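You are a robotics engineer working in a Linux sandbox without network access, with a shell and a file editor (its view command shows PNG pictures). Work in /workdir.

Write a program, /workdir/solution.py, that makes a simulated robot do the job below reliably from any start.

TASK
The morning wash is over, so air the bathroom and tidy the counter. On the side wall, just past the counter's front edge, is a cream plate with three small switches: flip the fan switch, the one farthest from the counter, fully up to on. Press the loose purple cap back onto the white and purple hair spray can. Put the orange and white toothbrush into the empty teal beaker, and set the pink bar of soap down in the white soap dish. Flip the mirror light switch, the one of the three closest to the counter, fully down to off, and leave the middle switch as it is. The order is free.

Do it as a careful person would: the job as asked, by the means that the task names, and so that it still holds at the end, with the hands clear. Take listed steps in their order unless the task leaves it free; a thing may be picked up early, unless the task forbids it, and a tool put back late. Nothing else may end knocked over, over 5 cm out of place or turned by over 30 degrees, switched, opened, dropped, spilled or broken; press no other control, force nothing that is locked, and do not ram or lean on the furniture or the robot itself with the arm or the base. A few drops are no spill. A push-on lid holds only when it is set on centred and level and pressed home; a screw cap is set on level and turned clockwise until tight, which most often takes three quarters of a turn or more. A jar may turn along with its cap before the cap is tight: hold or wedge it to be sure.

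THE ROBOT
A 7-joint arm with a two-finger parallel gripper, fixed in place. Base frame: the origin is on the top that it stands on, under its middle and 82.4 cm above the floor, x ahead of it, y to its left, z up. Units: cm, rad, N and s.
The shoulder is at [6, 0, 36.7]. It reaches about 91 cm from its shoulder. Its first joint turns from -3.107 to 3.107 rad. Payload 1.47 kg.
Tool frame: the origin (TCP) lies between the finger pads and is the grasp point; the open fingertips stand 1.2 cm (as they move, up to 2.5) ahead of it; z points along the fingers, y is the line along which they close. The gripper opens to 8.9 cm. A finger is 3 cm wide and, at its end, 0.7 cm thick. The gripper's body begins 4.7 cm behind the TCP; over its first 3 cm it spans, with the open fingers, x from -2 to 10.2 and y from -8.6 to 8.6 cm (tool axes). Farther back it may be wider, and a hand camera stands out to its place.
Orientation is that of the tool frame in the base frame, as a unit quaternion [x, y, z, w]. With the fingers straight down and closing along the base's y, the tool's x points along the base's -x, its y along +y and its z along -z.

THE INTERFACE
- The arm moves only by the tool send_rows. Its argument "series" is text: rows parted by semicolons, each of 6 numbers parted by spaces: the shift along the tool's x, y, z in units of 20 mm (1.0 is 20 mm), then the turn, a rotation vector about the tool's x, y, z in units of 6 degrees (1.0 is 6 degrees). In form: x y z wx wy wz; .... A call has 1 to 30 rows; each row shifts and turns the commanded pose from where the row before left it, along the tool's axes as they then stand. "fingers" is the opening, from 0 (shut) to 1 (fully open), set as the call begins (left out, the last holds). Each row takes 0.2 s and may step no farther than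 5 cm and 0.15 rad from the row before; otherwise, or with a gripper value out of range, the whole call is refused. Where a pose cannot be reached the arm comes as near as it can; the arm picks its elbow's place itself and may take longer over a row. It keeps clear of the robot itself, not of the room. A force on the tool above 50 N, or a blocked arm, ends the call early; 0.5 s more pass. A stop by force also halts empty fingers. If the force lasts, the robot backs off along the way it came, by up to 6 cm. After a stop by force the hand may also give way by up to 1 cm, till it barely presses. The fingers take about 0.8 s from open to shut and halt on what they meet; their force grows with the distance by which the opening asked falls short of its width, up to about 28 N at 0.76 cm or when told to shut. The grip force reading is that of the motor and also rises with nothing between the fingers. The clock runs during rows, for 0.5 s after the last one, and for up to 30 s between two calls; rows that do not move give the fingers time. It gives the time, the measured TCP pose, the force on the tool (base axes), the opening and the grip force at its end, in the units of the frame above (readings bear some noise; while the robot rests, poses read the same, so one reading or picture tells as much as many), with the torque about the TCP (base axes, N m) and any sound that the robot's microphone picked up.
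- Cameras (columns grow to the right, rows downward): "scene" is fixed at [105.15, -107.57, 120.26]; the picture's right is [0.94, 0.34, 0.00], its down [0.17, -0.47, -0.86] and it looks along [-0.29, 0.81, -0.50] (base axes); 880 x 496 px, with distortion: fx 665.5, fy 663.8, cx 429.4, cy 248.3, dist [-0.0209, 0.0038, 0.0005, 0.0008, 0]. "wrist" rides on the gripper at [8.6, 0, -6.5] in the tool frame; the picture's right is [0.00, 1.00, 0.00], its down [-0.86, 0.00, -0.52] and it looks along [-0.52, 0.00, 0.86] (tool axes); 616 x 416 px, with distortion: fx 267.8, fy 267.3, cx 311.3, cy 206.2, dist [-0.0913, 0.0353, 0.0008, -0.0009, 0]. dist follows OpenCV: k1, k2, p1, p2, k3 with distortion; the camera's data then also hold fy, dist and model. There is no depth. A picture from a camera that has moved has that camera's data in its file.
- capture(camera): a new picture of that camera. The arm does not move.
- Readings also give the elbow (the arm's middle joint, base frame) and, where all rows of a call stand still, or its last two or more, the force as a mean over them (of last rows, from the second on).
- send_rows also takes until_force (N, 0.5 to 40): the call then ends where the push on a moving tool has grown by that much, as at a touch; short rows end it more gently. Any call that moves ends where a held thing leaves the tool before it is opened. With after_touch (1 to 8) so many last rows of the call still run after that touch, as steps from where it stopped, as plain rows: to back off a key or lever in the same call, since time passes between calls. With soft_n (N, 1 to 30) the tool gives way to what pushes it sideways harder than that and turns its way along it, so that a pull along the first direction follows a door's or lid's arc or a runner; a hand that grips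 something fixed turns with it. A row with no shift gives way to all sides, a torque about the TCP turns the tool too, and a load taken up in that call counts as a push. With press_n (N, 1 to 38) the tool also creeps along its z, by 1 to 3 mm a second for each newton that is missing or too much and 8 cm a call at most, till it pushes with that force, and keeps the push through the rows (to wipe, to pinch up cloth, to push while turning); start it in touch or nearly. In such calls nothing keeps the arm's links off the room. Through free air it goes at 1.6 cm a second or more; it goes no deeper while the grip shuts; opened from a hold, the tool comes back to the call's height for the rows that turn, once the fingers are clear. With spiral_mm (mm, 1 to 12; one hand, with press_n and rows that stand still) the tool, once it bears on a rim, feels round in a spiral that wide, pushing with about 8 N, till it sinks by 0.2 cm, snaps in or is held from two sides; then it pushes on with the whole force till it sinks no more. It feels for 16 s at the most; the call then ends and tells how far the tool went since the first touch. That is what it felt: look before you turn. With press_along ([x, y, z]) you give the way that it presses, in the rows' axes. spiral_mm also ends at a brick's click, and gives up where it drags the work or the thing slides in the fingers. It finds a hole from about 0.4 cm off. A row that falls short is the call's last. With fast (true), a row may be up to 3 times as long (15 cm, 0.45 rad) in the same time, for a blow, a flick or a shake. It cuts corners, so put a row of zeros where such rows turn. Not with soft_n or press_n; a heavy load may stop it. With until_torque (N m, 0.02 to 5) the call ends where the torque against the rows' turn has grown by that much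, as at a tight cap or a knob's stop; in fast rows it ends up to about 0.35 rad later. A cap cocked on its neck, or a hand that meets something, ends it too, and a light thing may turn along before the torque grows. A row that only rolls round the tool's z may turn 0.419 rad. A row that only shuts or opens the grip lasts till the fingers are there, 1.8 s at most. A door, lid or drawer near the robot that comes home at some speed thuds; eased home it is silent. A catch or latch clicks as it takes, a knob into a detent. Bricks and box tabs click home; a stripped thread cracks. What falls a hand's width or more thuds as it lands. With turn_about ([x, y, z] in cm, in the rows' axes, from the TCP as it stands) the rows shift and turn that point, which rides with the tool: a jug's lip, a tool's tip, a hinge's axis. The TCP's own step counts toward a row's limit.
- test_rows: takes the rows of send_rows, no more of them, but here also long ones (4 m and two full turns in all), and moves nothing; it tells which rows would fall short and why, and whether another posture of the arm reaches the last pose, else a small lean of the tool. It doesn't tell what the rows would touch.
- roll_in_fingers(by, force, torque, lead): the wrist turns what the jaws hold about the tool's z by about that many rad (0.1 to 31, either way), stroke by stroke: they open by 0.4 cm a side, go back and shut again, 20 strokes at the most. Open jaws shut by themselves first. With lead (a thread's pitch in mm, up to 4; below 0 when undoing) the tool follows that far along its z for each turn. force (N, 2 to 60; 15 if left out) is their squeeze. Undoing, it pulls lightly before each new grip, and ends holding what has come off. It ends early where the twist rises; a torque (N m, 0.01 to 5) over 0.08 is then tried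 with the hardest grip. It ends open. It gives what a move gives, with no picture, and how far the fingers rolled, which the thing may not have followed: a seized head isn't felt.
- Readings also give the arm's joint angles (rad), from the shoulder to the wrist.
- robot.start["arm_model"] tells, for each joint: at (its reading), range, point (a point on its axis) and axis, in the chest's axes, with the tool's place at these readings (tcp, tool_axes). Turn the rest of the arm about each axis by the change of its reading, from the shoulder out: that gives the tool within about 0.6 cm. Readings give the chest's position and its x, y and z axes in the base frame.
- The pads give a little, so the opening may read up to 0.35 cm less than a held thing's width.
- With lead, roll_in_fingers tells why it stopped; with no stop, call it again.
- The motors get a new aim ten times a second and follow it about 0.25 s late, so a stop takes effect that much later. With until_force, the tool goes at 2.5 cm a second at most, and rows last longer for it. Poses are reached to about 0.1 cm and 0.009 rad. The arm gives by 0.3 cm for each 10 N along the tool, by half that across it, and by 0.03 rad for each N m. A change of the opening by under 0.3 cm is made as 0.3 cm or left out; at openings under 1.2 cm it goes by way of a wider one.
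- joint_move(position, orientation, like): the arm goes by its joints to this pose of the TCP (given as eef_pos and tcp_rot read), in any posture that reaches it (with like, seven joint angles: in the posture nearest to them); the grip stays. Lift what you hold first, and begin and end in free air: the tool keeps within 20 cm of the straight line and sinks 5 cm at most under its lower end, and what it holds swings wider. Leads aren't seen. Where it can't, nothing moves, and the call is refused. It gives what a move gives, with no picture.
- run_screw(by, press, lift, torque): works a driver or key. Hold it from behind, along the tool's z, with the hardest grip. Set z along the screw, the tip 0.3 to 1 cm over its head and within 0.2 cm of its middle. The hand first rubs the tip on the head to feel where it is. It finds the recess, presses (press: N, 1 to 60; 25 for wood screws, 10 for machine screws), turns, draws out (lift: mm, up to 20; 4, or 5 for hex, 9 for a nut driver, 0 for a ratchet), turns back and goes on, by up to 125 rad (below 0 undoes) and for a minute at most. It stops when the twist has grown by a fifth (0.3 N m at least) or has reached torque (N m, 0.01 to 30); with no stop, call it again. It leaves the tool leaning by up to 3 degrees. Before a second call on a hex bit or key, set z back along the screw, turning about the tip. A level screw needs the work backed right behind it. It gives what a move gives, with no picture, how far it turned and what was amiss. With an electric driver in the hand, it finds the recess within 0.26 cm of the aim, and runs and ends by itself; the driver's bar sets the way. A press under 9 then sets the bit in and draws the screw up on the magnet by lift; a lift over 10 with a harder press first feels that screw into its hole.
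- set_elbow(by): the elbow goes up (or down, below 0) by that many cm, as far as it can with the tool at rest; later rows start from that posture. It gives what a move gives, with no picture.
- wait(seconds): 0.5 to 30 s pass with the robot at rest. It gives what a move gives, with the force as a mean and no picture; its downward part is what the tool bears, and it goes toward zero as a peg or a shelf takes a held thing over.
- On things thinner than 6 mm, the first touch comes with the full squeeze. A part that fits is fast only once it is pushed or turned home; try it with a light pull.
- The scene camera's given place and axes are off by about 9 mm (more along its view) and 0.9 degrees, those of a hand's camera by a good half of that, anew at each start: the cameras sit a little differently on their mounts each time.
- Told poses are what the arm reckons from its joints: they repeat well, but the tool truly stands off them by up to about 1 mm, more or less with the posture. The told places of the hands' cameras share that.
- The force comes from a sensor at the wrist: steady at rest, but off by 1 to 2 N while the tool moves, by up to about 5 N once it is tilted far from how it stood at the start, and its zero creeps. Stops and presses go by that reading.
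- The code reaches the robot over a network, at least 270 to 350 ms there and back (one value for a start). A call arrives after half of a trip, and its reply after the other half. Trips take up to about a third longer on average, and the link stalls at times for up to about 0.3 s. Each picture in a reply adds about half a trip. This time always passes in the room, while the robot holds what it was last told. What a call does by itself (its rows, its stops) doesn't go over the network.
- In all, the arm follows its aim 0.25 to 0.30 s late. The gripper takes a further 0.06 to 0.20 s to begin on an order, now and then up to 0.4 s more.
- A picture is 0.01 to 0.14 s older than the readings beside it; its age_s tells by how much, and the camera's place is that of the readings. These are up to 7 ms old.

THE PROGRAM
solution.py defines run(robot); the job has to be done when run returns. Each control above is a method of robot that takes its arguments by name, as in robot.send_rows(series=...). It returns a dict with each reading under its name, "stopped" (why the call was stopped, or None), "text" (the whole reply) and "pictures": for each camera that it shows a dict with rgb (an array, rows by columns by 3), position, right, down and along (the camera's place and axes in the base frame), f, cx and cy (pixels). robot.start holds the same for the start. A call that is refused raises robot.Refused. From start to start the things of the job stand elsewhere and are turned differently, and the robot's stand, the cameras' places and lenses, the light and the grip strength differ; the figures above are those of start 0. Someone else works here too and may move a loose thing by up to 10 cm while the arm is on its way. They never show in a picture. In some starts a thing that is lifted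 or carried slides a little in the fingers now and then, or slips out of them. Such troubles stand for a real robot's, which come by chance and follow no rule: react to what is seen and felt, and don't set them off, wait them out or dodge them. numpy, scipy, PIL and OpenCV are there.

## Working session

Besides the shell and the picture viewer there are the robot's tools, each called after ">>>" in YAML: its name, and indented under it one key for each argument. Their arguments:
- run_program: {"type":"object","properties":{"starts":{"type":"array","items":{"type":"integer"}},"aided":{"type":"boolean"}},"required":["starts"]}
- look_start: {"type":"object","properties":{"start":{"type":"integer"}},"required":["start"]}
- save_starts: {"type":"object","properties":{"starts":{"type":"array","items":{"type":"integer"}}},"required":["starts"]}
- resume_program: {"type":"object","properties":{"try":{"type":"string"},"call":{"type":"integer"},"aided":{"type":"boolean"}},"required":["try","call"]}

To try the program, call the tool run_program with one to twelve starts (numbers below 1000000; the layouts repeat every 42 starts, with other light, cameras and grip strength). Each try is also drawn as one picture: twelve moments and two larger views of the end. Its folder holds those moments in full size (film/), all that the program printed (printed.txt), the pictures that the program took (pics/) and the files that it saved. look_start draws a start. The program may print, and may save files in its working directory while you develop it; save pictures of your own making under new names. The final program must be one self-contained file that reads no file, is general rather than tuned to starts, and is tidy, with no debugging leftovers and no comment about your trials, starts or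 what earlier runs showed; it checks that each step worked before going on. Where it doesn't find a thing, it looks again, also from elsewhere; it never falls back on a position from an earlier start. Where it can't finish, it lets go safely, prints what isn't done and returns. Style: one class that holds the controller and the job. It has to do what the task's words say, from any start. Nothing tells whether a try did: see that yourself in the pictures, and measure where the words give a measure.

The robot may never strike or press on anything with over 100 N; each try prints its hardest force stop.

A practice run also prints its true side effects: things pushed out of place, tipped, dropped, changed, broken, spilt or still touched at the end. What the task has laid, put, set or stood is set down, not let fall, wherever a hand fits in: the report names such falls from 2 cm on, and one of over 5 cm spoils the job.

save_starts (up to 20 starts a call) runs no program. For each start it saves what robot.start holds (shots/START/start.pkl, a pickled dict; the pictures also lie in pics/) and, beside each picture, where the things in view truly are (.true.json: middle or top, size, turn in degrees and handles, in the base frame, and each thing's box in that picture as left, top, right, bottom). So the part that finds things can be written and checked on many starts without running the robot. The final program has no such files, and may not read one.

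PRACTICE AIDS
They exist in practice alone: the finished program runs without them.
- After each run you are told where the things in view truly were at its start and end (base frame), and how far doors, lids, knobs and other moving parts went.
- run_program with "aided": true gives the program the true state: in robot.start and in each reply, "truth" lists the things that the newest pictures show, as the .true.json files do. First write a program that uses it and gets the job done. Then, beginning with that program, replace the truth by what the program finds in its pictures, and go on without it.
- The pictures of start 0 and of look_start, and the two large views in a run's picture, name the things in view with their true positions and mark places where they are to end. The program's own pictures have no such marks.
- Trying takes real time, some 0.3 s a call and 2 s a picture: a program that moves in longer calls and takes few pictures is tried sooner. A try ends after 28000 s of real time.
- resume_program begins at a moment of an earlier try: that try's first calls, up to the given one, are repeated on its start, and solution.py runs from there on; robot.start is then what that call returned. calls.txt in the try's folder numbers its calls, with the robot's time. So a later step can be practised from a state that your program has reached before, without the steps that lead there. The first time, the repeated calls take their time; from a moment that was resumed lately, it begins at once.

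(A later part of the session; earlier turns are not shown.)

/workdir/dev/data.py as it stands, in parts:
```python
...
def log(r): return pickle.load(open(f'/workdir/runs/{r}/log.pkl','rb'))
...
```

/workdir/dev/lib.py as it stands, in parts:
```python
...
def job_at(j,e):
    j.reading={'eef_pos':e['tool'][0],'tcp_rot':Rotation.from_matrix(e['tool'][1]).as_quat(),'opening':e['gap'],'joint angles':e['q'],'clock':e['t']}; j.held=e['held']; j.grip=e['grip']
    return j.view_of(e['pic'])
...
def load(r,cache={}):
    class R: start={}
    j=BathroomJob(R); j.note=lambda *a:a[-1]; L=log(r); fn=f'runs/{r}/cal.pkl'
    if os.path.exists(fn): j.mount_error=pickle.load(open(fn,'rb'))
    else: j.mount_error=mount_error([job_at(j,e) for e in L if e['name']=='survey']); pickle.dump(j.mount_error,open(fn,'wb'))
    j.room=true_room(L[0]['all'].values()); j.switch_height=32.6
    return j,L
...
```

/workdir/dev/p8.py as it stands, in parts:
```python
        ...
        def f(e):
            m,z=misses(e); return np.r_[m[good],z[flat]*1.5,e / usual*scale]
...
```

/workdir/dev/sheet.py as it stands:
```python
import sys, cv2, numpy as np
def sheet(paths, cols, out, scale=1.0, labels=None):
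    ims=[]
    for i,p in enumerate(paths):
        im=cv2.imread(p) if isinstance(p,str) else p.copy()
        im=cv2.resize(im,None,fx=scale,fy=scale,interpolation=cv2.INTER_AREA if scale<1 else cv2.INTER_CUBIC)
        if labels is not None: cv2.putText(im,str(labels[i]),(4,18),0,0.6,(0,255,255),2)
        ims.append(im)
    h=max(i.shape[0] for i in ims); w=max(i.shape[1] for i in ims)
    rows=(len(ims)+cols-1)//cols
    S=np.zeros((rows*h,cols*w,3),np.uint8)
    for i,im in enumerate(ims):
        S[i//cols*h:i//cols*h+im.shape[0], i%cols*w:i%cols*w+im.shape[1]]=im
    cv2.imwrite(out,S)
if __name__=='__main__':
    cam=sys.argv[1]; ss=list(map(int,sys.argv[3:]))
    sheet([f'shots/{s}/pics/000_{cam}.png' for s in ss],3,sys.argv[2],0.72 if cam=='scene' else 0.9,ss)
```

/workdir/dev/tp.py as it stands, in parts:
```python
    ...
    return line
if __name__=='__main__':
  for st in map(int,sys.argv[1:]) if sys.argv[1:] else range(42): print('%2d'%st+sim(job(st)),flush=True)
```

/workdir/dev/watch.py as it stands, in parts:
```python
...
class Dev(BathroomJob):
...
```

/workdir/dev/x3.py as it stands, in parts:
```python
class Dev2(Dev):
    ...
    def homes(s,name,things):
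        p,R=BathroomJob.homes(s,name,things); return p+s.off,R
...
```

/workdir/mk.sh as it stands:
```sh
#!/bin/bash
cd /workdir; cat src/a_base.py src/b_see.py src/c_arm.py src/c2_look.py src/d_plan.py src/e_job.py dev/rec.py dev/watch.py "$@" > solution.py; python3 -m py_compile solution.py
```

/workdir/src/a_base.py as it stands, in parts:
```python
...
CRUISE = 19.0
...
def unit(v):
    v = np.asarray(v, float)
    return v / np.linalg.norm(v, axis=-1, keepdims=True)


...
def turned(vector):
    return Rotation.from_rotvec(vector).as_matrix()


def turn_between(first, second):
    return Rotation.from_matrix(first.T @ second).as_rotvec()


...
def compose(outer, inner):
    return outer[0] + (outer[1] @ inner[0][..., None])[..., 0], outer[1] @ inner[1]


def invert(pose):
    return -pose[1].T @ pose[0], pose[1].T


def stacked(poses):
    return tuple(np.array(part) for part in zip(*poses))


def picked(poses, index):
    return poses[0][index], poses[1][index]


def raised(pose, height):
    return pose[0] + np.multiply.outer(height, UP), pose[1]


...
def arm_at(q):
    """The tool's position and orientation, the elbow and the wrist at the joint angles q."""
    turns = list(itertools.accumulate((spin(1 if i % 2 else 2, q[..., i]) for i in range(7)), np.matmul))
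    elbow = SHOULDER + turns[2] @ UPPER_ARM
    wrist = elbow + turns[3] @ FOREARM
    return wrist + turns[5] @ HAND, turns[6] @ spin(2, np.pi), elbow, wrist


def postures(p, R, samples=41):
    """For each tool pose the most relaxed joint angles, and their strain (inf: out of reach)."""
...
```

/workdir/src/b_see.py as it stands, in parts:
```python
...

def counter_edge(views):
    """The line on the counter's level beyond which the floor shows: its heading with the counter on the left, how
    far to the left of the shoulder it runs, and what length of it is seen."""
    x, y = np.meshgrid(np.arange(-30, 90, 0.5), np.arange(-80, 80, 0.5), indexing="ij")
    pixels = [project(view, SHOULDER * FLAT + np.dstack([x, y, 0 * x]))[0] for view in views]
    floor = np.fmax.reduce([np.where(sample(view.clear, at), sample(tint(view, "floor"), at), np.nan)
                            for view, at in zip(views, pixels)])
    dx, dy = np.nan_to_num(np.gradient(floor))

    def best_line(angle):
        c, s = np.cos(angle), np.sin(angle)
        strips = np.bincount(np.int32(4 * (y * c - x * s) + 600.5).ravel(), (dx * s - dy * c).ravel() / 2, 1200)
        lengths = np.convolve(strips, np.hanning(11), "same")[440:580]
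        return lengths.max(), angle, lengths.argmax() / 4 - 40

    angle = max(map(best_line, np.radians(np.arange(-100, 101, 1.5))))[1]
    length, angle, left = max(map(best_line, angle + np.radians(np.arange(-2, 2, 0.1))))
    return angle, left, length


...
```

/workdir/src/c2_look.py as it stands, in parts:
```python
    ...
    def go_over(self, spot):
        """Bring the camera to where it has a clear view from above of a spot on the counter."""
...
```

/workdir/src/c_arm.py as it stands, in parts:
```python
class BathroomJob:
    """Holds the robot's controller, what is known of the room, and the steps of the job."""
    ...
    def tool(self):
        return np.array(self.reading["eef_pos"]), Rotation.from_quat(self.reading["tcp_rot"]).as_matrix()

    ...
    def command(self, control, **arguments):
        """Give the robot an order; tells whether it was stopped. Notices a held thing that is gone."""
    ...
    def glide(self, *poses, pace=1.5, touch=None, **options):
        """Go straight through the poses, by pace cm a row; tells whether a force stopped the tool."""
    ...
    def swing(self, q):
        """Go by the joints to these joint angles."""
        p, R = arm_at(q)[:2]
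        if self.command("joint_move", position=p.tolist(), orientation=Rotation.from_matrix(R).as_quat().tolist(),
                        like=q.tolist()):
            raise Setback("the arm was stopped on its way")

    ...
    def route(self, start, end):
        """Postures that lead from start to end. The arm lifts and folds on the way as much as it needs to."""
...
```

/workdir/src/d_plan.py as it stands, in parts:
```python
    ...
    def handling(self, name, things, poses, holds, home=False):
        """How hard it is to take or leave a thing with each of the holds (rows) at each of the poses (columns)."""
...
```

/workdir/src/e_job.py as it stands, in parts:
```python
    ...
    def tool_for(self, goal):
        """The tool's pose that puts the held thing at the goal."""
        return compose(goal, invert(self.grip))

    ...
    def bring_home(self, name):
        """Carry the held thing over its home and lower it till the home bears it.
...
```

View /workdir/view/a.png

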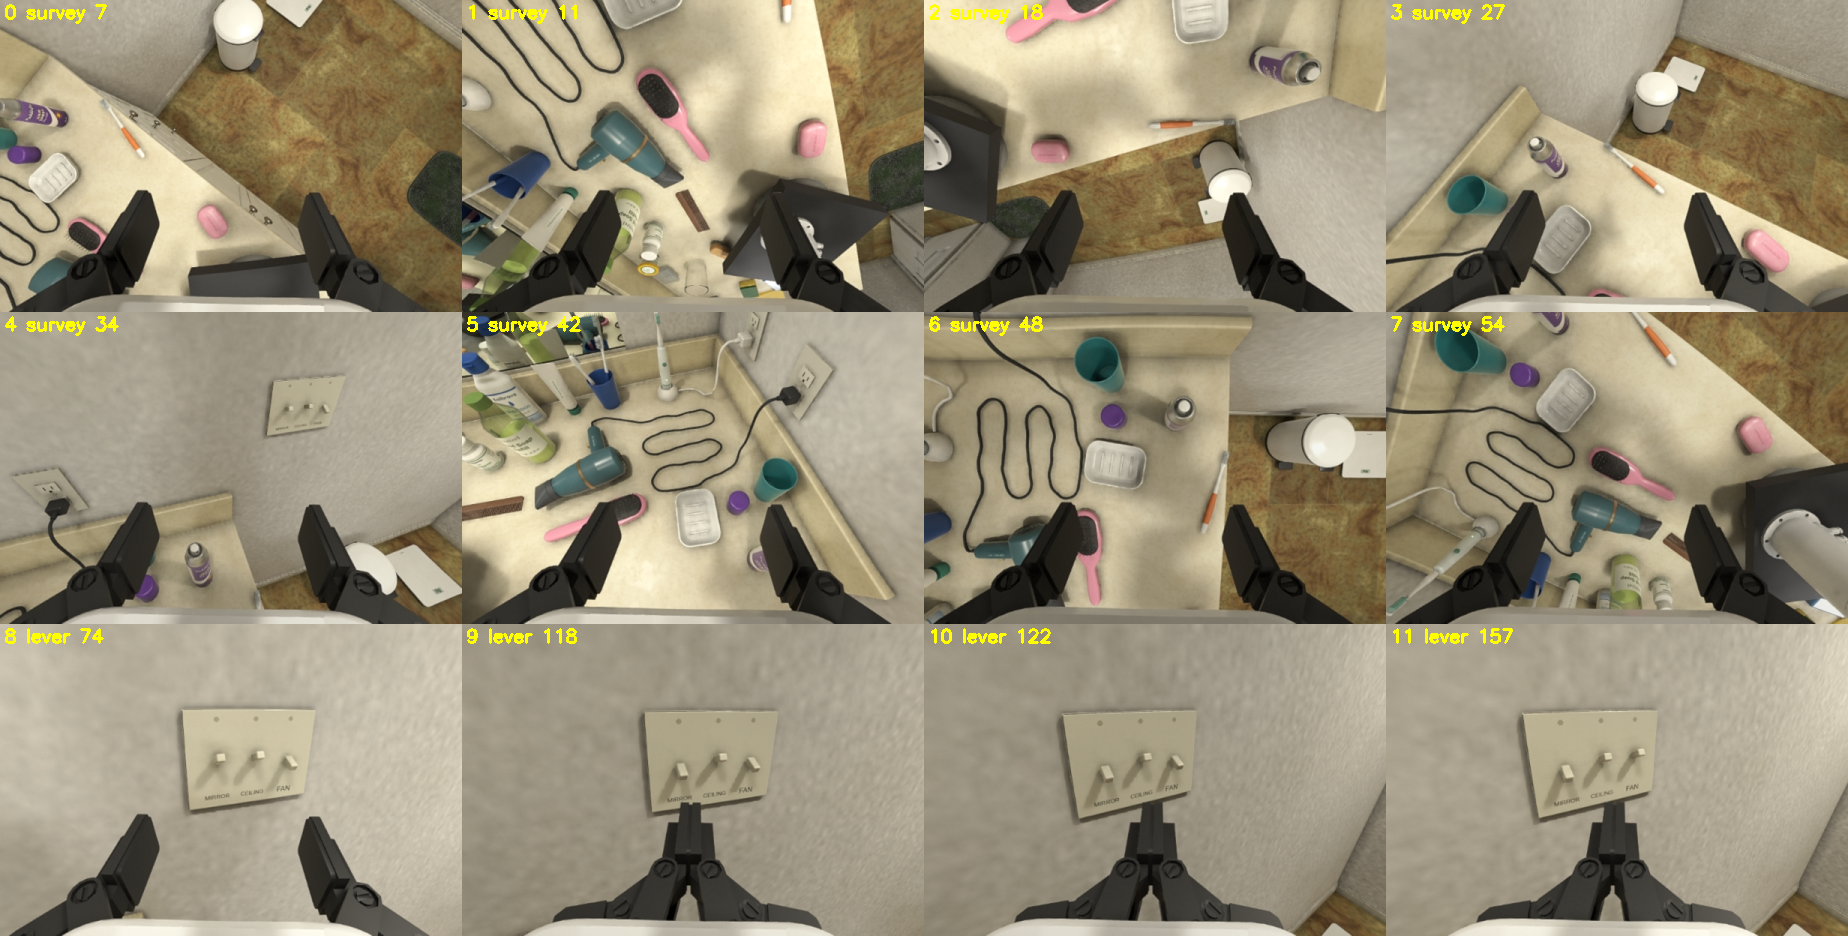

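```bash
cd /workdir; cat > dev/m1.py <<'E'
from lib import *
def matches_of(views):
    sift, found = cv2.SIFT_create(contrastThreshold=0.012, enable_precise_upscale=True), []
    for view in views:
        spots, looks = sift.detectAndCompute(cv2.cvtColor(view.rgb, cv2.COLOR_RGB2GRAY), view.clear)
        found.append((unit(np.array([(*spot.pt, 1) for spot in spots]) @ np.linalg.inv(view.lens).T), looks))
    matches = [(i, j, found[i][0][best.queryIdx], found[j][0][best.trainIdx])
               for i, j in itertools.combinations(range(len(views)), 2)
               for best, second in cv2.BFMatcher().knnMatch(found[i][1], found[j][1], k=2)
               if best.distance < 0.8 * second.distance]
    return stacked(matches)
def raw_views(r):
    class R: start={}
    j=BathroomJob(R); j.note=lambda *a:a[-1]; L=log(r)
    return j,L,[job_at(j,e) for e in L if e['name']=='survey']
def make_misses(views,M):
    i,j,first,second=M; told = stacked([view.pose for view in views])
    def misses(error):
        p, R = compose(told, (error[:3], turned(error[3:])))
        a, b, baseline = (R[i] @ first[..., None])[..., 0], (R[j] @ second[..., None])[..., 0], p[j] - p[i]
        spread = np.sqrt((np.cross(a, baseline) ** 2 + np.cross(b, baseline) ** 2).sum(1))
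        return views[0].lens[0, 0] * (np.cross(a, b) * baseline).sum(1) / spread
    return misses
if __name__=='__main__':
  for r in sys.argv[1:]:
    j,L,views=raw_views(r); M=matches_of(views); misses=make_misses(views,M); print(r,len(M[0]))
    rng=np.random.default_rng(0); usual=np.repeat([1.5, 0.03], 3)
    for t in range(8):
        error=rng.normal(size=6)*np.repeat([.6,.01],3)*(t>0)
        for limit, scale in ((14, 2), (3, 0.7), (1.5, 0.3)):
            good = abs(misses(error)) < limit
            error = least_squares(lambda e: np.r_[misses(e)[good], e / usual], error, loss="cauchy", f_scale=scale, x_scale=usual).x
        m=abs(misses(error)); print(error[:3],np.degrees(error[3:]),(m<1.5).sum(),(m<.5).sum(),np.median(m[m<1.5]).round(2))
    for a,b in itertools.combinations(range(len(views)),2):
        s=(M[0]==a)&(M[1]==b); k=s&(m<6)
        if k.sum()>4: print(a,b,s.sum(),k.sum(),np.median(m[k]).round(2),end=' | ')
E
cd dev && cd .. && PYTHONDONTWRITEBYTECODE=1 python3 dev/m1.py 029_start57 029_start17; cat dev/data.py
```

```text
029_start57 5753
[ 0.28  0.46 -0.73] [-0.34 -0.24 -0.74] 3727 3274 0.12
[ 0.33  0.03 -1.02] [-0.52 -0.3  -0.69] 3748 3480 0.12
[ 0.33  0.03 -1.02] [-0.52 -0.3  -0.69] 3748 3483 0.12
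[ 0.35  0.06 -1.02] [-0.5  -0.31 -0.69] 3749 3485 0.12
[ 0.32  0.03 -1.01] [-0.52 -0.3  -0.69] 3748 3482 0.12
[ 0.33  0.03 -1.02] [-0.52 -0.3  -0.69] 3748 3478 0.12
[ 0.28  0.45 -0.73] [-0.34 -0.24 -0.74] 3727 3276 0.12
[ 0.34  0.04 -1.02] [-0.51 -0.31 -0.69] 3749 3476 0.12
0 1 212 137 0.11 | 0 2 340 287 0.16 | 0 3 658 603 0.1 | 0 4 103 31 0.29 | 0 5 78 5 0.81 | 0 6 548 474 0.08 | 0 7 378 302 0.13 | 1 2 187 89 0.17 | 1 3 134 76 0.14 | 1 5 132 54 0.34 | 1 6 109 32 0.24 | 1 7 389 338 0.12 | 2 3 539 488 0.11 | 2 4 86 12 0.14 | 2 5 74 7 1.2 | 2 6 222 145 0.13 | 2 7 119 65 0.14 | 3 4 138 73 0.24 | 3 5 82 17 0.71 | 3 6 340 288 0.13 | 3 7 225 154 0.12 | 4 5 74 39 0.48 | 4 6 61 15 0.16 | 4 7 46 10 0.52 | 5 6 106 41 0.4 | 5 7 163 73 0.44 | 6 7 126 61 0.2 | 029_start17 3627
[ 0.2  -0.35  1.68] [-0.19  0.12 -0.35] 2382 2215 0.11
[ 0.2  -0.35  1.68] [-0.19  0.12 -0.35] 2382 2215 0.11
[ 0.2  -0.35  1.68] [-0.19  0.12 -0.35] 2382 2215 0.11
[ 0.2  -0.35  1.68] [-0.19  0.12 -0.35] 2382 2216 0.11
[ 0.2  -0.35  1.68] [-0.19  0.12 -0.35] 2382 2215 0.11
[ 0.2  -0.35  1.68] [-0.19  0.12 -0.35] 2382 2215 0.11
[ 0.19 -0.35  1.68] [-0.19  0.12 -0.35] 2382 2215 0.11
[ 0.2  -0.35  1.68] [-0.19  0.12 -0.35] 2382 2215 0.11
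0 1 218 161 0.12 | 0 2 179 94 0.11 | 0 4 98 31 0.32 | 0 5 111 32 0.13 | 0 6 406 351 0.1 | 1 2 633 589 0.1 | 1 3 87 41 0.19 | 1 4 55 14 1.05 | 1 5 232 189 0.11 | 1 6 168 123 0.1 | 2 3 165 122 0.19 | 2 4 49 8 0.26 | 2 5 389 342 0.09 | 2 6 200 145 0.11 | 3 4 49 22 0.89 | 3 5 82 47 0.15 | 3 6 38 10 2.04 | 4 5 113 31 0.52 | 4 6 164 84 0.38 | 5 6 123 75 0.14 | import sys; sys.path.insert(0,'dev')
import pickle,glob,numpy as np,cv2
from sheet import sheet
NAMES={'hair spray can':'can','tooth beaker':'beaker','toothbrush':'brush','bar of soap':'soap','soap dish':'dish','lid':'cap'}
def log(r): return pickle.load(open(f'/workdir/runs/{r}/log.pkl','rb'))
def tru(e,key='truth'): return {NAMES[t['name']]:t for t in (e[key] if key=='truth' else e[key].values()) if t['name'] in NAMES and not (t['name']=='lid' and abs(t['size'][0]-4.8)>.11)}
def proj(p,P):
    K=np.array([[p['f'],0,p['cx']],[0,p['fy'],p['cy']],[0,0,1]]); Q=(np.reshape(P,(-1,3))-p['position'])@np.column_stack([p['right'],p['down'],p['along']])
    return cv2.projectPoints(Q,np.zeros(3),np.zeros(3),K,np.array(p['dist'],float))[0][:,0]
def crop(p,c,r,size=150):
    uv=proj(p,c)[0]; k=r*268/np.linalg.norm(p['position']-c)
    M=np.array([[2*k/size,0,uv[0]-k],[0,2*k/size,uv[1]-k]]); return cv2.warpAffine(p['rgb'][...,::-1],M,(size,size),flags=cv2.INTER_CUBIC|cv2.WARP_INVERSE_MAP)
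```

```bash
cd /workdir; cat > dev/m2.py <<'E'
from m1 import *
j,L,views=raw_views('029_start57'); views=views[1:]; M=matches_of(views); misses=make_misses(views,M)
usual=np.repeat([1.5, 0.03], 3); error=np.zeros(6)
for limit, scale in ((14, 2), (3, 0.7), (1.5, 0.3)):
    good = abs(misses(error)) < limit
    r = least_squares(lambda e: np.r_[misses(e)[good], e / usual], error, loss="cauchy", f_scale=scale, x_scale=usual); error=r.x
    m=abs(misses(error)); print(good.sum(),r.nfev,r.status,r.cost,error[:3],np.degrees(error[3:]),(m<1.5).sum(),(m<.5).sum())
t=np.r_[.33,.03,-1.02,np.radians([-.52,-.3,-.69])]; mt=abs(misses(t)); print((mt<1.5).sum(),(mt<.5).sum())
m0=abs(misses(np.zeros(6)))
for a,b in itertools.combinations(range(len(views)),2):
    s=(M[0]==a)&(M[1]==b); k=s&(mt<1.5)
    print(a,b,np.linalg.norm(views[a].pose[0]-views[b].pose[0]).round(1),s.sum(),k.sum(),np.median(m0[k]).round(2),np.median(m[k]).round(2),np.median(mt[k]).round(2))
for w in np.linspace(0,1,11):
    mm=misses(error*(1-w)+w*t); print(round(w,1),[int(np.log1p((np.minimum(abs(mm),l)/s)**2).sum()) for l,s in ((14,2),(3,.7),(1.5,.3))])
E
python3 dev/m2.py
```

```text
2212 27 2 1528.0752722889158 [0.01 0.04 0.06] [-0.51 -0.07 -0.9 ] 1814 1326
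2010 8 2 253.215593394316 [0.03 0.03 0.06] [-0.48 -0.08 -0.83] 1806 1354
1806 8 2 68.80342550851738 [0.02 0.03 0.07] [-0.46 -0.08 -0.76] 1799 1370
1946 1750
0 1 2.5 187 85 2.44 0.41 0.16
0 2 6.4 134 67 0.68 0.51 0.12
0 3 15.1 84 1 2.92 0.42 0.32
0 4 10.1 132 47 4.03 0.65 0.23
0 5 15.1 109 29 1.78 0.28 0.23
0 6 6.2 389 330 0.56 0.2 0.11
1 2 6.2 539 476 0.22 0.19 0.1
1 3 14.9 86 11 3.89 3.18 0.12
1 4 9.1 74 4 2.12 3.28 1.06
1 5 13.4 222 140 1.43 0.2 0.13
1 6 6.0 119 61 0.49 0.52 0.11
2 3 9.6 138 62 3.24 1.79 0.2
2 4 6.9 82 13 3.6 2.73 0.46
2 5 14.5 340 282 1.1 0.3 0.14
2 6 0.4 225 141 1.33 0.19 0.1
3 4 7.9 74 29 2.82 2.02 0.27
3 5 15.4 61 14 0.33 0.92 0.16
3 6 10.0 46 6 5.82 2.52 0.14
4 5 8.6 106 33 3.36 1.58 0.28
4 6 7.1 163 59 3.71 0.87 0.3
5 6 14.5 126 56 1.46 0.46 0.2
0.0 [5553, 5264, 6836]
0.1 [5629, 5303, 6847]
0.2 [5661, 5249, 6756]
0.3 [5644, 5183, 6655]
0.4 [5619, 5107, 6542]
0.5 [5569, 5021, 6408]
0.6 [5487, 4910, 6232]
0.7 [5474, 4798, 6037]
0.8 [5446, 4717, 5884]
0.9 [5438, 4667, 5763]
1.0 [5435, 4643, 5696]
```

```bash
cd /workdir; cat > dev/m3.py <<'E'
from m1 import *
usual=np.repeat([1.5, 0.03], 3)
for r in sorted(glob.glob('runs/02[789]_start*')):
    r=r[5:]
    j,L,views=raw_views(r); views=views[-7:]; M=matches_of(views)
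    base=np.array([np.linalg.norm(views[a].pose[0]-views[b].pose[0]) for a,b in zip(M[0],M[1])])
    full=make_misses(views,M)
    out=[]
    for least in (0,4):
        misses=make_misses(views,[m[base>least] for m in M]); res=[]
        for st in np.vstack([np.zeros(6),np.eye(6)[:3],-np.eye(6)[:3]]):
            error=st
            for limit, scale in ((14, 2), (3, 0.7), (1.5, 0.3)):
                good = abs(misses(error)) < limit
                error = least_squares(lambda e: np.r_[misses(e)[good], e / usual], error, loss="cauchy", f_scale=scale, x_scale=usual).x
            res.append((np.log1p((np.minimum(abs(misses(error)),1.5)/.3)**2).sum(),error))
        b=min(res,key=lambda a:a[0])[1]
        out.append('%s %s spread %.2f first %.2f'%(b[:3],np.degrees(b[3:]),max(np.linalg.norm(e[:3]-b[:3]) for _,e in res),np.linalg.norm(res[0][1][:3]-b[:3])))
    print(r,len(base),(base>4).sum(),' | '.join(out),flush=True)
E
time python3 dev/m3.py
```

```text
Traceback (most recent call last):
  File "/workdir/dev/m3.py", line 6, in <module>
    base=np.array([np.linalg.norm(views[a].pose[0]-views[b].pose[0]) for a,b in zip(M[0],M[1])])
                                                                                    ~^^^
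IndexError: tuple index out of range

real	0m0.658s
user	0m0.752s
sys	0m0.083s
```

```bash
cd /workdir; sed -i "s#glob.glob('runs/02\[789\]_start\*')#glob.glob('runs/02[89]_start*')+glob.glob('runs/024_start*')#" dev/m3.py; ls runs | tr '\n' ' ' | tail -c 700; sed -i 's/    j,L,views=raw_views(r); views=views\[-7:\]; M=matches_of(views)/    j,L,views=raw_views(r); views=views[-7:]\n    if len(views)<5: continue\n    M=matches_of(views)/' dev/m3.py; time python3 dev/m3.py
```

```text
t7 010_start1 010_start2 010_start7 011_start1 012_start1 012_start12 012_start14 012_start7 013_start14 013_start17 013_start22 013_start7 014_start0 014_start15 014_start19 014_start2 014_start29 014_start9 015_start29 016_start29 017_start0 018_start0 018_start15 018_start5 019_start4 020_start4 021_start4 022_start4 023_start0 023_start11 023_start22 024_start10 024_start11 024_start12 024_start14 024_start17 024_start21 024_start22 024_start26 024_start32 024_start36 024_start40 024_start6 025_start14 026_start0 026_start10 026_start22 026_start6 027_start10 027_start6 028_start10 028_start22 029_start12 029_start14 029_start17 029_start21 029_start26 029_start32 029_start4 029_start57 024_start10 2198 2198 [-0.18  0.25  1.21] [-0.18  0.77  0.1 ] spread 0.00 first 0.00 | [-0.18  0.25  1.21] [-0.18  0.77  0.1 ] spread 0.00 first 0.00
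024_start11 1210 1210 [-0.32  0.21 -0.43] [ 0.06  0.58 -0.52] spread 0.85 first 0.17 | [-0.32  0.21 -0.43] [ 0.06  0.58 -0.52] spread 0.85 first 0.17
024_start12 2142 2142 [ 0.14 -0.16  0.35] [-0.33 -0.14 -0.2 ] spread 0.36 first 0.08 | [ 0.14 -0.16  0.35] [-0.33 -0.14 -0.2 ] spread 0.36 first 0.08
024_start14 2243 2243 [ 0.29  0.71 -0.34] [ 0.3  -0.34  0.3 ] spread 0.12 first 0.01 | [ 0.29  0.71 -0.34] [ 0.3  -0.34  0.3 ] spread 0.12 first 0.01
024_start17 2392 2392 [ 0.2  -0.32  1.62] [-0.15  0.11 -0.33] spread 0.00 first 0.00 | [ 0.2  -0.32  1.62] [-0.15  0.11 -0.33] spread 0.00 first 0.00
024_start21 2538 2538 [0.15 0.36 0.49] [-0.27 -0.09 -0.04] spread 0.13 first 0.11 | [0.15 0.36 0.49] [-0.27 -0.09 -0.04] spread 0.13 first 0.11
024_start22 1615 1615 [ 0.36 -0.61  0.54] [ 0.39  0.37 -0.11] spread 0.69 first 0.69 | [ 0.36 -0.61  0.54] [ 0.39  0.37 -0.11] spread 0.69 first 0.69
024_start32 2885 2885 [-0.32  0.12  0.63] [-0.08 -0.32 -0.92] spread 0.06 first 0.00 | [-0.32  0.12  0.63] [-0.08 -0.32 -0.92] spread 0.06 first 0.00
024_start36 2126 2126 [-0.17 -0.14 -1.45] [-0.39 -0.41 -0.49] spread 0.04 first 0.03 | [-0.17 -0.14 -1.45] [-0.39 -0.41 -0.49] spread 0.04 first 0.03
024_start40 1801 1801 [ 0.55 -0.06  0.22] [-0.05  0.07  0.08] spread 0.11 first 0.00 | [ 0.55 -0.06  0.22] [-0.05  0.07  0.08] spread 0.11 first 0.00
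024_start6 2329 2329 [ 0.08 -0.06  0.89] [-0.39 -0.09 -0.14] spread 0.01 first 0.01 | [ 0.08 -0.06  0.89] [-0.39 -0.09 -0.14] spread 0.01 first 0.01
029_start12 2903 2728 [ 0.06 -0.17  0.31] [-0.37 -0.12 -0.21] spread 0.13 first 0.10 | [ 0.11 -0.12  0.32] [-0.35 -0.13 -0.21] spread 0.04 first 0.03
029_start14 4201 3903 [ 0.25  0.64 -0.33] [ 0.29 -0.34  0.31] spread 0.30 first 0.08 | [ 0.23  0.62 -0.35] [ 0.28 -0.33  0.32] spread 0.02 first 0.00
029_start17 3627 3409 [ 0.2  -0.35  1.68] [-0.19  0.12 -0.35] spread 0.00 first 0.00 | [ 0.19 -0.34  1.68] [-0.19  0.12 -0.34] spread 0.00 first 0.00
029_start21 3818 3587 [0.12 0.23 0.45] [-0.31 -0.08 -0.01] spread 0.07 first 0.01 | [0.15 0.26 0.46] [-0.3  -0.09 -0.01] spread 0.04 first 0.04
029_start26 2451 2296 [0.36 0.45 0.34] [-0.44 -0.63 -0.05] spread 0.56 first 0.01 | [0.36 0.47 0.32] [-0.42 -0.62 -0.03] spread 0.40 first 0.03
029_start32 5272 4685 [-0.38  0.16  0.63] [-0.06 -0.31 -0.93] spread 0.05 first 0.03 | [-0.38  0.16  0.63] [-0.06 -0.3  -0.92] spread 0.03 first 0.03
029_start4 3436 2985 [ 0.06 -0.06 -0.96] [0.15 0.4  0.06] spread 0.62 first 0.01 | [ 0.06 -0.06 -0.95] [0.15 0.4  0.07] spread 0.04 first 0.04
029_start57 3436 3024 [ 0.33  0.03 -1.02] [-0.51 -0.3  -0.69] spread 1.13 first 1.13 | [ 0.33  0.03 -1.02] [-0.51 -0.29 -0.71] spread 0.00 first 0.00
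real	1m1.403s
user	1m40.534s
sys	0m1.822s
```

```bash
cd /workdir; python3 - <<'E'
import re
p='src/b_see.py'; s=open(p).read()
old=s[s.index('    matches = [(i, j, found[i][0][best.queryIdx]'):s.index('def counter_edge')]
new='''    told = stacked([view.pose for view in views])
    matches = [(i, j, found[i][0][best.queryIdx], found[j][0][best.trainIdx])
               for i, j in itertools.combinations(range(len(views)), 2) if np.linalg.norm(told[0][i] - told[0][j]) > 4
               for best, second in cv2.BFMatcher().knnMatch(found[i][1], found[j][1], k=2)
               if best.distance < 0.8 * second.distance]
    i, j, first, second = stacked(matches)
    usual = np.repeat([1.5, 0.03], 3)

    def misses(error):
        p, R = compose(told, (error[:3], turned(error[3:])))
        a, b, baseline = (R[i] @ first[..., None])[..., 0], (R[j] @ second[..., None])[..., 0], p[j] - p[i]
        spread = np.sqrt((np.cross(a, baseline) ** 2 + np.cross(b, baseline) ** 2).sum(1))
        return views[0].lens[0, 0] * (np.cross(a, b) * baseline).sum(1) / spread

    def refined(error):
        for limit, scale in ((14, 2), (3, 0.7), (1.5, 0.3)):
            good = abs(misses(error)) < limit
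            error = least_squares(lambda e: np.r_[misses(e)[good], e / usual], error, loss="cauchy", f_scale=scale,
                                  x_scale=usual).x
        return error

    guesses = np.vstack([np.zeros(6), np.eye(6)[:3], -np.eye(6)[:3]])
    error = min(map(refined, guesses), key=lambda e: np.log1p(np.minimum(misses(e) ** 2 / 0.09, 25)).sum())
    return error[:3], turned(error[3:])


'''
open(p,'w').write(s.replace(old,new))
E
grep -n -B3 -A14 "no way" runs/029_start32/calls.txt | cut -c1-260 | head -30; sed -n '100,116p' runs/029_start32/calls.txt | cut -c1-260; ls runs/029_start32
```

```text
100 197.0 s send_rows
101 198.3 s wait
102 200.4 s joint_move
103 206.5 s joint_move
104 208.8 s joint_move
105 211.6 s joint_move
106 212.9 s wait
107 213.3 s capture
108 218.8 s send_rows
109 220.2 s wait
110 220.5 s capture
111 224.2 s send_rows
112 225.5 s wait
113 227.4 s send_rows
114 228.8 s wait
115 232.2 s send_rows
116 233.6 s wait
calls.txt
film
film.png
log.pkl
notes.txt
pics
printed.txt
solution.py
trace.txt
```

```bash
cd /workdir; sed -n '98,118p' runs/029_start32/trace.txt | cut -c1-200; sed -n '36,62p' runs/029_start32/notes.txt | cut -c1-120
```

```text
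98 192 command<<genexpr><glide send {'until_force': 15} p[20.54  6.74  5.96] q[-0.19  0.68 -0.25  2.6  -2.23 -0.65 -0.35] F[ 2.5 -1.3 -1.4] g5.44 
99 194 command<rest<glide wait  p[20.55  6.74  5.95] q[-0.2   0.68 -0.25  2.6  -2.23 -0.65 -0.35] F[ 2.4 -1.4 -1.5] g5.44 
100 197 command<<genexpr><glide send  p[20.62  6.8  22.03] q[ 0.08  0.07 -0.43  2.64 -2.65 -1.01  0.29] F[ 2.1 -0.7 -1.3] g5.44 
101 198 command<rest<glide wait  p[20.6   6.81 22.  ] q[ 0.08  0.07 -0.43  2.64 -2.65 -1.    0.29] F[ 2.3 -0.9 -1.5] g5.44 
102 200 command<swing<travel join  p[42.19 13.1  24.6 ] q[ 0.17 -0.08 -0.33  2.65 -1.81 -0.51 -0.35] F[ 2.2 -1.  -1.5] g5.44 
113 206 command<swing<travel join  p[48.99 26.   30.98] q[ 0.36 -0.04 -0.07  2.64 -0.8  -0.44 -0.5 ] F[ 2.7 -1.3 -1.8] g5.44 
114 209 command<swing<travel join  p[46.82 32.41 29.98] q[ 0.47 -0.01  0.28  2.64  0.24 -0.36 -0.68] F[ 2.4 -1.  -1.7] g5.44 
115 212 command<swing<travel join  p[34.23 34.32 22.  ] q[ 0.69  0.03  0.51  2.63  1.29 -0.32 -0.86] F[ 2.2 -0.8 -1.2] g5.44 
116 213 command<rest<travel wait  p[34.26 34.32 22.04] q[ 0.69  0.03  0.51  2.63  1.29 -0.32 -0.86] F[ 2.2 -0.8 -1.4] g5.44 
117 capture<look<look capture 
118 219 command<<genexpr><glide send {'until_force': 6} p[34.33 34.34 11.94] q[ 0.56  0.47  0.54  2.68  0.63 -0.7  -0.37] F[ 1.8 -0.8 -1.5] g5.44 
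119 220 command<rest<glide wait  p[34.31 34.34 11.95] q[ 0.56  0.47  0.54  2.68  0.63 -0.7  -0.37] F[ 1.7 -0.7 -1.6] g5.44 
120 capture<look<look capture 
121 224 command<<genexpr><glide send {'until_force': 6} p[34.29 34.32  6.01] q[ 0.58  0.74  0.47  2.6   0.51 -0.88 -0.34] F[ 1.9 -0.9 -1.5] g5.44 
122 226 command<rest<glide wait  p[34.28 34.32  6.03] q[ 0.58  0.74  0.47  2.6   0.51 -0.88 -0.34] F[ 1.9 -1.  -1.5] g5.44 
123 227 command<<genexpr><glide send {'until_force': 4.0} p[34.27 34.28  4.18] q[ 0.59  0.81  0.45  2.57  0.49 -0.91 -0.34] F[ 2.  -0.9 -1.4] g5.44 
124 229 command<rest<glide wait  p[34.27 34.3   4.21] q[ 0.59  0.81  0.45  2.57  0.49 -0.91 -0.34] F[ 1.9 -0.9 -1.5] g5.44 
125 232 command<<genexpr><glide send {'until_force': 3.0} p[34.22 34.35  2.97] q[ 0.6   0.87  0.43  2.54  0.46 -0.95 -0.33] F[ 2.1 -1.4 -0.5] g5.44 stopped in row 13: the force on the tool changed by 
126 234 command<rest<glide wait  p[34.22 34.36  2.97] q[ 0.6   0.87  0.43  2.54  0.46 -0.95 -0.33] F[ 2.  -1.3 -0.6] g5.44 
127 235 command<set_gap<let_go send {'fingers': 0.6685393258426966} p[34.26 34.31  2.97] q[ 0.59  0.87  0.43  2.54  0.46 -0.95 -0.33] F[ 1.9 -1.2 -0.6] g5.95 
128 236 command<rest<set_gap wait  p[34.26 34.31  2.97] q[ 0.59  0.87  0.43  2.54  0.46 -0.95 -0.33] F[ 1.9 -1.1 -0.5] g5.95 
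156 plan soap put_home soap 4.85
167 pic 11 check_plan
167 look dish 0.7 1.0 [-0.2 -0.1  0. ]
167 look soap 1.0 1.0 [-0.05 -0.05  0.  ]
167 T err can 0.10 beaker 0.08 brush 0.12 soap 0.14 dish 0.16 cap 0.20
175 pic 12 check_plan
175 look dish 0.76 1.0 [ 0.05 -0.05  0.  ]
175 look soap 0.83 1.0 [0.05 0.05 0.  ]
175 T err can 0.10 beaker 0.08 brush 0.12 soap 0.10 dish 0.18 cap 0.20
180 pic 13 check_plan
180 look dish 0.97 0.76 [ 0.05 -0.15  0.  ]
180 look soap 1.06 1.0 [0. 0. 0.]
180 T err can 0.10 beaker 0.08 brush 0.12 soap 0.10 dish 0.32 cap 0.20
190 gap 5.44
200 again the robot refused a move (it found no way there; nothing moved)
200 no view dish the robot refused a move (it found no way there; nothing moved)
200 no view dish the robot refused a move (it found no way there; nothing moved)
200 no view dish the robot refused a move (it found no way there; nothing moved)
200 no view dish the robot refused a move (it found no way there; nothing moved)
200 no view dish the robot refused a move (it found no way there; nothing moved)
200 no view dish the robot refused a move (it found no way there; nothing moved)
200 no view dish the robot refused a move (it found no way there; nothing moved)
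200 SETBACK the robot refused a move (it found no way there; nothing moved)
200 SETBACK the robot refused a move (it found no way there; nothing moved)
200 SETBACK the robot refused a move (it found no way there; nothing moved)
213 T held soap [0.17 0.   0.03] 0.8
213 pic 14 check_plan
```

```bash
cd /workdir; cat > dev/r1.py <<'E'
from lib import *
j,L=load('029_start32'); e=L[13]; job_at(j,e); j.things=dict(e['things']); j.room=e['room']
start=j.things.pop('soap'); j.held='soap'
q=np.array([-0.19,0.73,-0.25,2.58,-2.2,-0.62,-0.38])
q0=np.array([0.08,0.07,-0.43,2.64,-2.65,-1.0,0.29]); j.reading['opening']=5.44
j.grip=L[14]['grip']
cost = j.handling('soap', j.things, j.homes('soap', j.things), stacked([invert(j.grip)]), True)[0]
goal=raised(j.tool_for(picked(j.homes('soap', j.things), cost.argmin())), CRUISE)
end=postures(*stacked([goal]),121)[0][0]; print(end)
for q in j.route(q0,end): print(q,arm_at(q)[0],arm_at(q)[1][:,2])
E
python3 dev/r1.py
```

```text
[ 0.78 -0.15  0.4   2.54 -0.53  1.14  2.42]
[ 0.25 -0.13 -0.22  2.62 -2.12 -0.47  0.82] [37.75 16.72 23.75] [ 0.34  0.42 -0.84]
[ 0.43 -0.24 -0.01  2.59 -1.59  0.07  1.35] [45.41 23.9  30.02] [ 0.68  0.23 -0.7 ]
[ 0.6  -0.23  0.2   2.57 -1.06  0.6   1.88] [41.69 26.15 28.82] [ 0.66 -0.08 -0.75]
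[ 0.78 -0.15  0.4   2.54 -0.53  1.14  2.42] [26.98 23.05 22.92] [ 0.36 -0.47 -0.81]
```

```bash
cd /workdir; cat > dev/rec.py <<'E'

class Recorder:
    def __init__(s,robot): s.r=robot; s.start=robot.start; s.Refused=robot.Refused; s.f=open('trace.txt','w'); s.n=0; s.t=0
    def __getattr__(s,name):
        def call(**k):
            import sys
            who='<'.join(f.f_code.co_name for f in [sys._getframe(i) for i in (1,2,3)])
            o={a:b for a,b in k.items() if a in('fingers','until_force','press_n','soft_n')}
            if 'like' in k: o=np.array(k['like'])
            try: r=getattr(s.r,name)(**k)
            except s.Refused as e: s.f.write('- %.0f REFUSED %s %s %s %s\n'%(s.t,name,o,np.array(k.get('position',0)),e)); s.f.flush(); raise
            s.n+=1; s.t=r.get('clock',s.t)
            if 'eef_pos' in r: s.f.write('%d %.0f %s %s %s p%s q%s F%s g%.2f %s\n'%(s.n,r['clock'],who,name[:4],o if len(o) else '',np.array(r['eef_pos']),np.array(r['joint angles']),np.array(r['ft_force']),r['opening'],(r['stopped'] or '')[:70]+str(r.get('sound') or '')))
            else: s.f.write('%d %s %s %s\n'%(s.n,who,name,r['text'][:200].replace('\n',' ') if name=='test_rows' else ''))
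            s.f.flush(); return r
        return call
E
cat > dev/state.py <<'E'
# usage: state.py RUN pic_index [held grip_pic]  -> prints a 'restore(j)' function
import sys,pickle,numpy as np
L=pickle.load(open(f'/workdir/runs/{sys.argv[1]}/log.pkl','rb')); e=L[int(sys.argv[2])]
def lit(p): return '(np.array(%r),np.array(%r))'%(np.round(p[0],4).tolist(),np.round(p[1],6).tolist())
print('\ndef restore(j):')
print('    j.things={%s}'%','.join('%r:%s'%(k,lit(p)) for k,p in e['things'].items()))
print('    j.room=%s; j.mount_error=%s'%(lit(e['room']),lit(e['mount'])))
if len(sys.argv)>3: print('    j.held=%r; j.things.pop(j.held,None); j.grip=%s'%(sys.argv[3],lit(L[int(sys.argv[4])]['grip'])))
E
python3 dev/state.py 029_start32 13 soap 14 > /tmp/st.py; cat > /tmp/x.py <<'E'
def run(robot):
    j=Dev(Recorder(robot)); restore(j)
    for k in range(3):
        try: j.bring_home('soap') if k==0 else j.go_over(j.things['dish'][0])
        except Setback as e: print(e)
E
./mk.sh /tmp/st.py /tmp/x.py
```

```text
(no output)
```

>>> resume_program:
  try: "029_start32"
  call: 101
  aided: true

```text
start 32: the program ran to its end; ended at 202 s after 4 calls; force stops 0; side effects: soap bar is still touched; picture: runs/030_start32/film.png
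truly, at the start (base frame, cm): fan switch middle [84.9, 33.1, 32.0], turned to -26.0 degrees (shut -26.0, open 26.0); hair spray can middle [59.2, 52.2, 7.7], turned -145.0 degrees; toothbrush middle [50.0, 33.9, 0.8], turned -145.0 degrees; tooth beaker middle [39.5, 48.6, 5.0], turned -141.0 degrees; bar of soap middle [20.4, 7.1, 1.5], turned 120.0 degrees; soap dish middle [27.2, 23.0, 1.2], turned -53.0 degrees; mirror light switch middle [78.4, 39.6, 33.2], turned to 26.0 degrees (shut -26.0, open 26.0)
truly, at the end (base frame, cm): fan switch middle [84.9, 33.1, 33.2], turned to 26.0 degrees (shut -26.0, open 26.0); hair spray can middle [59.2, 52.2, 7.7], turned -145.0 degrees; toothbrush middle [50.0, 33.9, 0.8], turned -145.0 degrees; tooth beaker middle [39.5, 48.6, 5.0], turned -141.0 degrees; bar of soap middle [38.0, 17.0, 22.2], turned 77.0 degrees; soap dish middle [27.2, 23.0, 1.2], turned -53.0 degrees; mirror light switch middle [78.4, 39.6, 32.0], turned to -26.0 degrees (shut -26.0, open 26.0); hairbrush middle [16.9, 37.5, 2.0], turned 49.0 degrees; lid middle [43.9, 55.1, 2.1], turned 45.0 degrees; dryer nozzle middle [3.4, 36.9, 2.8], turned -9.0 degrees
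truly, parts that move: fan switch turns from -26 (shut) to 26 (open) degrees: -26 at the start, -26 to 26 on the way, 26 at the end; mirror light switch turns from -26 (shut) to 26 (open) degrees: 26 at the start, -26 to 26 on the way, -26 at the end; ceiling light switch turns from -26 (shut) to 26 (open) degrees: 26 at the start, 26 to 26 on the way, 26 at the end; top right drawer slides from 0 (shut) to 420 (open) mm: 0 at the start, 0 to 0 on the way, 0 at the end; right cupboard door turns from 0 (shut) to 105 (open) degrees: 0 at the start, 0 to 0 on the way, 0 at the end
the robot refused a move (it found no way there; nothing moved)
the robot refused a move (it found no way there; nothing moved)
the robot refused a move (it found no way there; nothing moved)
```

```bash
cd /workdir; cat runs/030_start32/trace.txt | cut -c1-220
```

```text
1 200 command<swing<travel join [ 0.26 -0.12 -0.22  2.62 -2.12 -0.47  0.82] p[37.56 16.91 23.68] q[ 0.23 -0.12 -0.2   2.62 -2.11 -0.47  0.81] F[ 2.2 -1.  -1.3] g5.44 
- 200 REFUSED joint_move [ 0.43 -0.24 -0.01  2.59 -1.59  0.07  1.35] [45.27 24.05 29.92] it found no way there; nothing moved
- 200 REFUSED joint_move [ 0.62 -0.15 -0.02  2.55 -1.2   0.29  1.59] [44.8  26.56 27.37] it found no way there; nothing moved
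- 200 REFUSED joint_move [ 0.68 -0.27 -0.05  2.67 -1.24  0.23  1.4 ] [40.4  27.45 27.65] it found no way there; nothing moved
```

```bash
cd /workdir; cat > /tmp/x.py <<'E'
def run(robot):
    j=Dev(Recorder(robot)); restore(j); q0=np.array([0.26,-0.12,-0.22,2.62,-2.12,-0.47,0.82]); j.swing(q0)
    def tr(q):
        try: j.swing(np.array(q)); d=abs(j.joints-q).max(); 
        except Setback as e: return ' X  '
        try: j.swing(q0)
        except Setback as e: return '%.1fB'%d
        return '%.2f'%d
    for q2,q4,q7 in ((-.24,2.59,1.35),(-.24,2.59,0),(-.24,2.3,1.35)):
        print('q2 q4 q7',q2,q4,q7)
        for q5 in (-2.1,-1.6,-1.1): print(q5,*[tr([.43,q2,0,q4,q5,q6,q7]) for q6 in (-.5,-.2,.07,.3,.7)])
E
./mk.sh /tmp/st.py /tmp/x.py
```

```text
(no output)
```

>>> resume_program:
  try: "029_start32"
  call: 101
  aided: true

```text
start 32: the program ran to its end; ended at 278 s after 61 calls; force stops 0; side effects: soap bar is still touched; picture: runs/031_start32/film.png
truly, at the start (base frame, cm): fan switch middle [84.9, 33.1, 32.0], turned to -26.0 degrees (shut -26.0, open 26.0); hair spray can middle [59.2, 52.2, 7.7], turned -145.0 degrees; toothbrush middle [50.0, 33.9, 0.8], turned -145.0 degrees; tooth beaker middle [39.5, 48.6, 5.0], turned -141.0 degrees; bar of soap middle [20.4, 7.1, 1.5], turned 120.0 degrees; soap dish middle [27.2, 23.0, 1.2], turned -53.0 degrees; mirror light switch middle [78.4, 39.6, 33.2], turned to 26.0 degrees (shut -26.0, open 26.0)
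truly, at the end (base frame, cm): fan switch middle [84.9, 33.1, 33.2], turned to 26.0 degrees (shut -26.0, open 26.0); hair spray can middle [59.2, 52.2, 7.7], turned -145.0 degrees; toothbrush middle [50.0, 33.9, 0.8], turned -145.0 degrees; tooth beaker middle [39.5, 48.6, 5.0], turned -141.0 degrees; bar of soap middle [37.8, 17.1, 21.9], turned 77.0 degrees; soap dish middle [27.2, 23.0, 1.2], turned -53.0 degrees; mirror light switch middle [78.4, 39.6, 32.0], turned to -26.0 degrees (shut -26.0, open 26.0); hairbrush middle [16.9, 37.5, 2.0], turned 49.0 degrees; lid middle [43.9, 55.1, 2.1], turned 45.0 degrees; dryer nozzle middle [3.4, 36.9, 2.8], turned -9.0 degrees
truly, parts that move: fan switch turns from -26 (shut) to 26 (open) degrees: -26 at the start, -26 to 26 on the way, 26 at the end; mirror light switch turns from -26 (shut) to 26 (open) degrees: 26 at the start, -26 to 26 on the way, -26 at the end; ceiling light switch turns from -26 (shut) to 26 (open) degrees: 26 at the start, 26 to 26 on the way, 26 at the end
q2 q4 q7 -0.24 2.59 1.35
-2.1 0.09 0.09  X    X    X  
-1.6 0.03 0.14 0.03  X    X  
-1.1 0.03  X    X    X    X  
q2 q4 q7 -0.24 2.59 0
-2.1 0.01  X    X    X    X  
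-1.6 0.02  X    X    X    X  
-1.1 0.02  X    X    X    X  
q2 q4 q7 -0.24 2.3 1.35
-2.1 0.06 0.10  X    X    X  
-1.6 0.02 0.05 0.01  X    X  
-1.1 0.03  X    X    X    X
```

```bash
cd /workdir; cat > dev/r2.py <<'E'
from lib import *
def J(q):
    p,R=arm_at(q)[:2]; c=[]
    for i in range(7):
        d=np.eye(7)[i]*1e-5; p2,R2=arm_at(q+d)[:2]; c.append(np.r_[(p2-p)/100,R@turn_between(R,R2)*.3]/1e-5)
    return np.array(c).T
q0=np.array([0.26,-0.12,-0.22,2.62,-2.12,-0.47,0.82]); print(arm_at(q0)[0])
for q2,q4,q7 in ((-.24,2.59,1.35),(-.24,2.59,0)):
  for q5 in (-2.1,-1.6,-1.1):
    o=[]
    for q6 in (-.5,-.2,.07,.3,.7):
        q=np.array([.43,q2,0,q4,q5,q6,q7]); p,R=arm_at(q)[:2]
        o.append('%.3f z%.0f t%.0f r%.2f'%(np.linalg.svd(J(q))[1][-1],p[2],np.degrees(np.arccos(-R[2,2])),np.linalg.norm(turn_between(R,arm_at(q0)[1]))))
    print(q5,' | '.join(o))
E
python3 dev/r2.py; grep -A1 REFUSED runs/031_start32/trace.txt | cut -c1-150 | head -8
```

```text
[37.3  16.98 23.45]
-2.1 0.042 z29 t38 r0.24 | 0.014 z27 t41 r0.26 | 0.030 z28 t47 r0.48 | 0.054 z30 t56 r0.70 | 0.094 z35 t72 r1.09
-1.6 0.035 z35 t51 r0.71 | 0.003 z32 t46 r0.71 | 0.027 z30 t46 r0.81 | 0.052 z30 t48 r0.95 | 0.095 z31 t58 r1.25
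-1.1 0.035 z41 t62 r1.20 | 0.012 z36 t51 r1.20 | 0.030 z32 t44 r1.26 | 0.055 z30 t40 r1.34 | 0.102 z28 t42 r1.54
-2.1 0.042 z29 t38 r1.20 | 0.014 z27 t41 r1.19 | 0.030 z28 t47 r1.23 | 0.054 z30 t56 r1.31 | 0.094 z35 t72 r1.51
-1.6 0.035 z35 t51 r0.81 | 0.003 z32 t46 r0.74 | 0.027 z30 t46 r0.78 | 0.052 z30 t48 r0.87 | 0.095 z31 t58 r1.13
-1.1 0.035 z41 t62 r0.59 | 0.012 z36 t51 r0.42 | 0.030 z32 t44 r0.43 | 0.055 z30 t40 r0.55 | 0.102 z28 t42 r0.87
- 207 REFUSED joint_move [ 0.43 -0.24  0.    2.59 -2.1   0.07  1.35] [43.67 22.84 28.08] it found no way there; nothing moved
- 207 REFUSED joint_move [ 0.43 -0.24  0.    2.59 -2.1   0.3   1.35] [48.13 19.29 29.72] it found no way there; nothing moved
- 207 REFUSED joint_move [ 0.43 -0.24  0.    2.59 -2.1   0.7   1.35] [53.66 12.28 34.77] it found no way there; nothing moved
6 210 command<swing<tr join [ 0.43 -0.24  0.    2.59 -1.6  -0.5   1.35] p[34.98 33.69 34.88] q[ 0.46 -0.24 -0.02  2.58 -1.62 -0.5   1.37] F[ 2.8 -1.6 
--
- 221 REFUSED joint_move [ 0.43 -0.24  0.    2.59 -1.6   0.3   1.35] [48.12 19.28 29.71] it found no way there; nothing moved
- 221 REFUSED joint_move [ 0.43 -0.24  0.    2.59 -1.6   0.7   1.35] [51.17  9.62 31.36] it found no way there; nothing moved
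12 224 command<swing<tr join [ 0.43 -0.24  0.    2.59 -1.1  -0.5   1.35] p[41.57 34.5  41.13] q[ 0.46 -0.24 -0.03  2.58 -1.12 -0.49  1.36] F[ 3.3 -1.7
```

```bash
cd /workdir; cat > /tmp/x.py <<'E'
def run(robot):
    j=Dev(Recorder(robot)); restore(j); q0=np.array([0.26,-0.12,-0.22,2.62,-2.12,-0.47,0.82]); j.swing(q0)
    def tr(q,tag=''):
        try: j.swing(np.array(q)); print(tag,np.array(q),'->',j.joints); return True
        except Setback as e: print(tag,np.array(q),'X')
    for q6 in (-.3,-.1,.1,.3,.5,.7): tr([.43,-.24,0,2.59,-2.1,q6,1.35],'step')
    tr(q0,'back')
    q=np.array([.43,-.24,0,2.59,-1.6,.7,1.35]); p,R=arm_at(q)[:2]
    try: j.command("joint_move", position=p.tolist(), orientation=Rotation.from_matrix(R).as_quat().tolist()); print('nolike',j.joints)
    except Setback: print('nolike X')
    tr(q0,'back')
    s=j.joints; j.glide(*[arm_at(s+t*(q-s))[:2] for t in np.linspace(.1,1,10)]); print('rows',j.joints,j.tool[0]-p)
    tr(q,'again'); tr(q0,'back')
    tr([.43,-.24,0,2.59,0,-.5,.8],'q5=0'); tr([.43,-.24,0,2.59,0,.7,.8],'cross'); tr([.43,-.24,0,2.59,-1.6,.7,1.35],'to'); tr([.43,-.24,0,2.59,0,.7,.8],'q5=0');tr([.43,-.24,0,2.59,0,-.5,.8],'cross')
E
./mk.sh /tmp/st.py /tmp/x.py
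```

```text
(no output)
```

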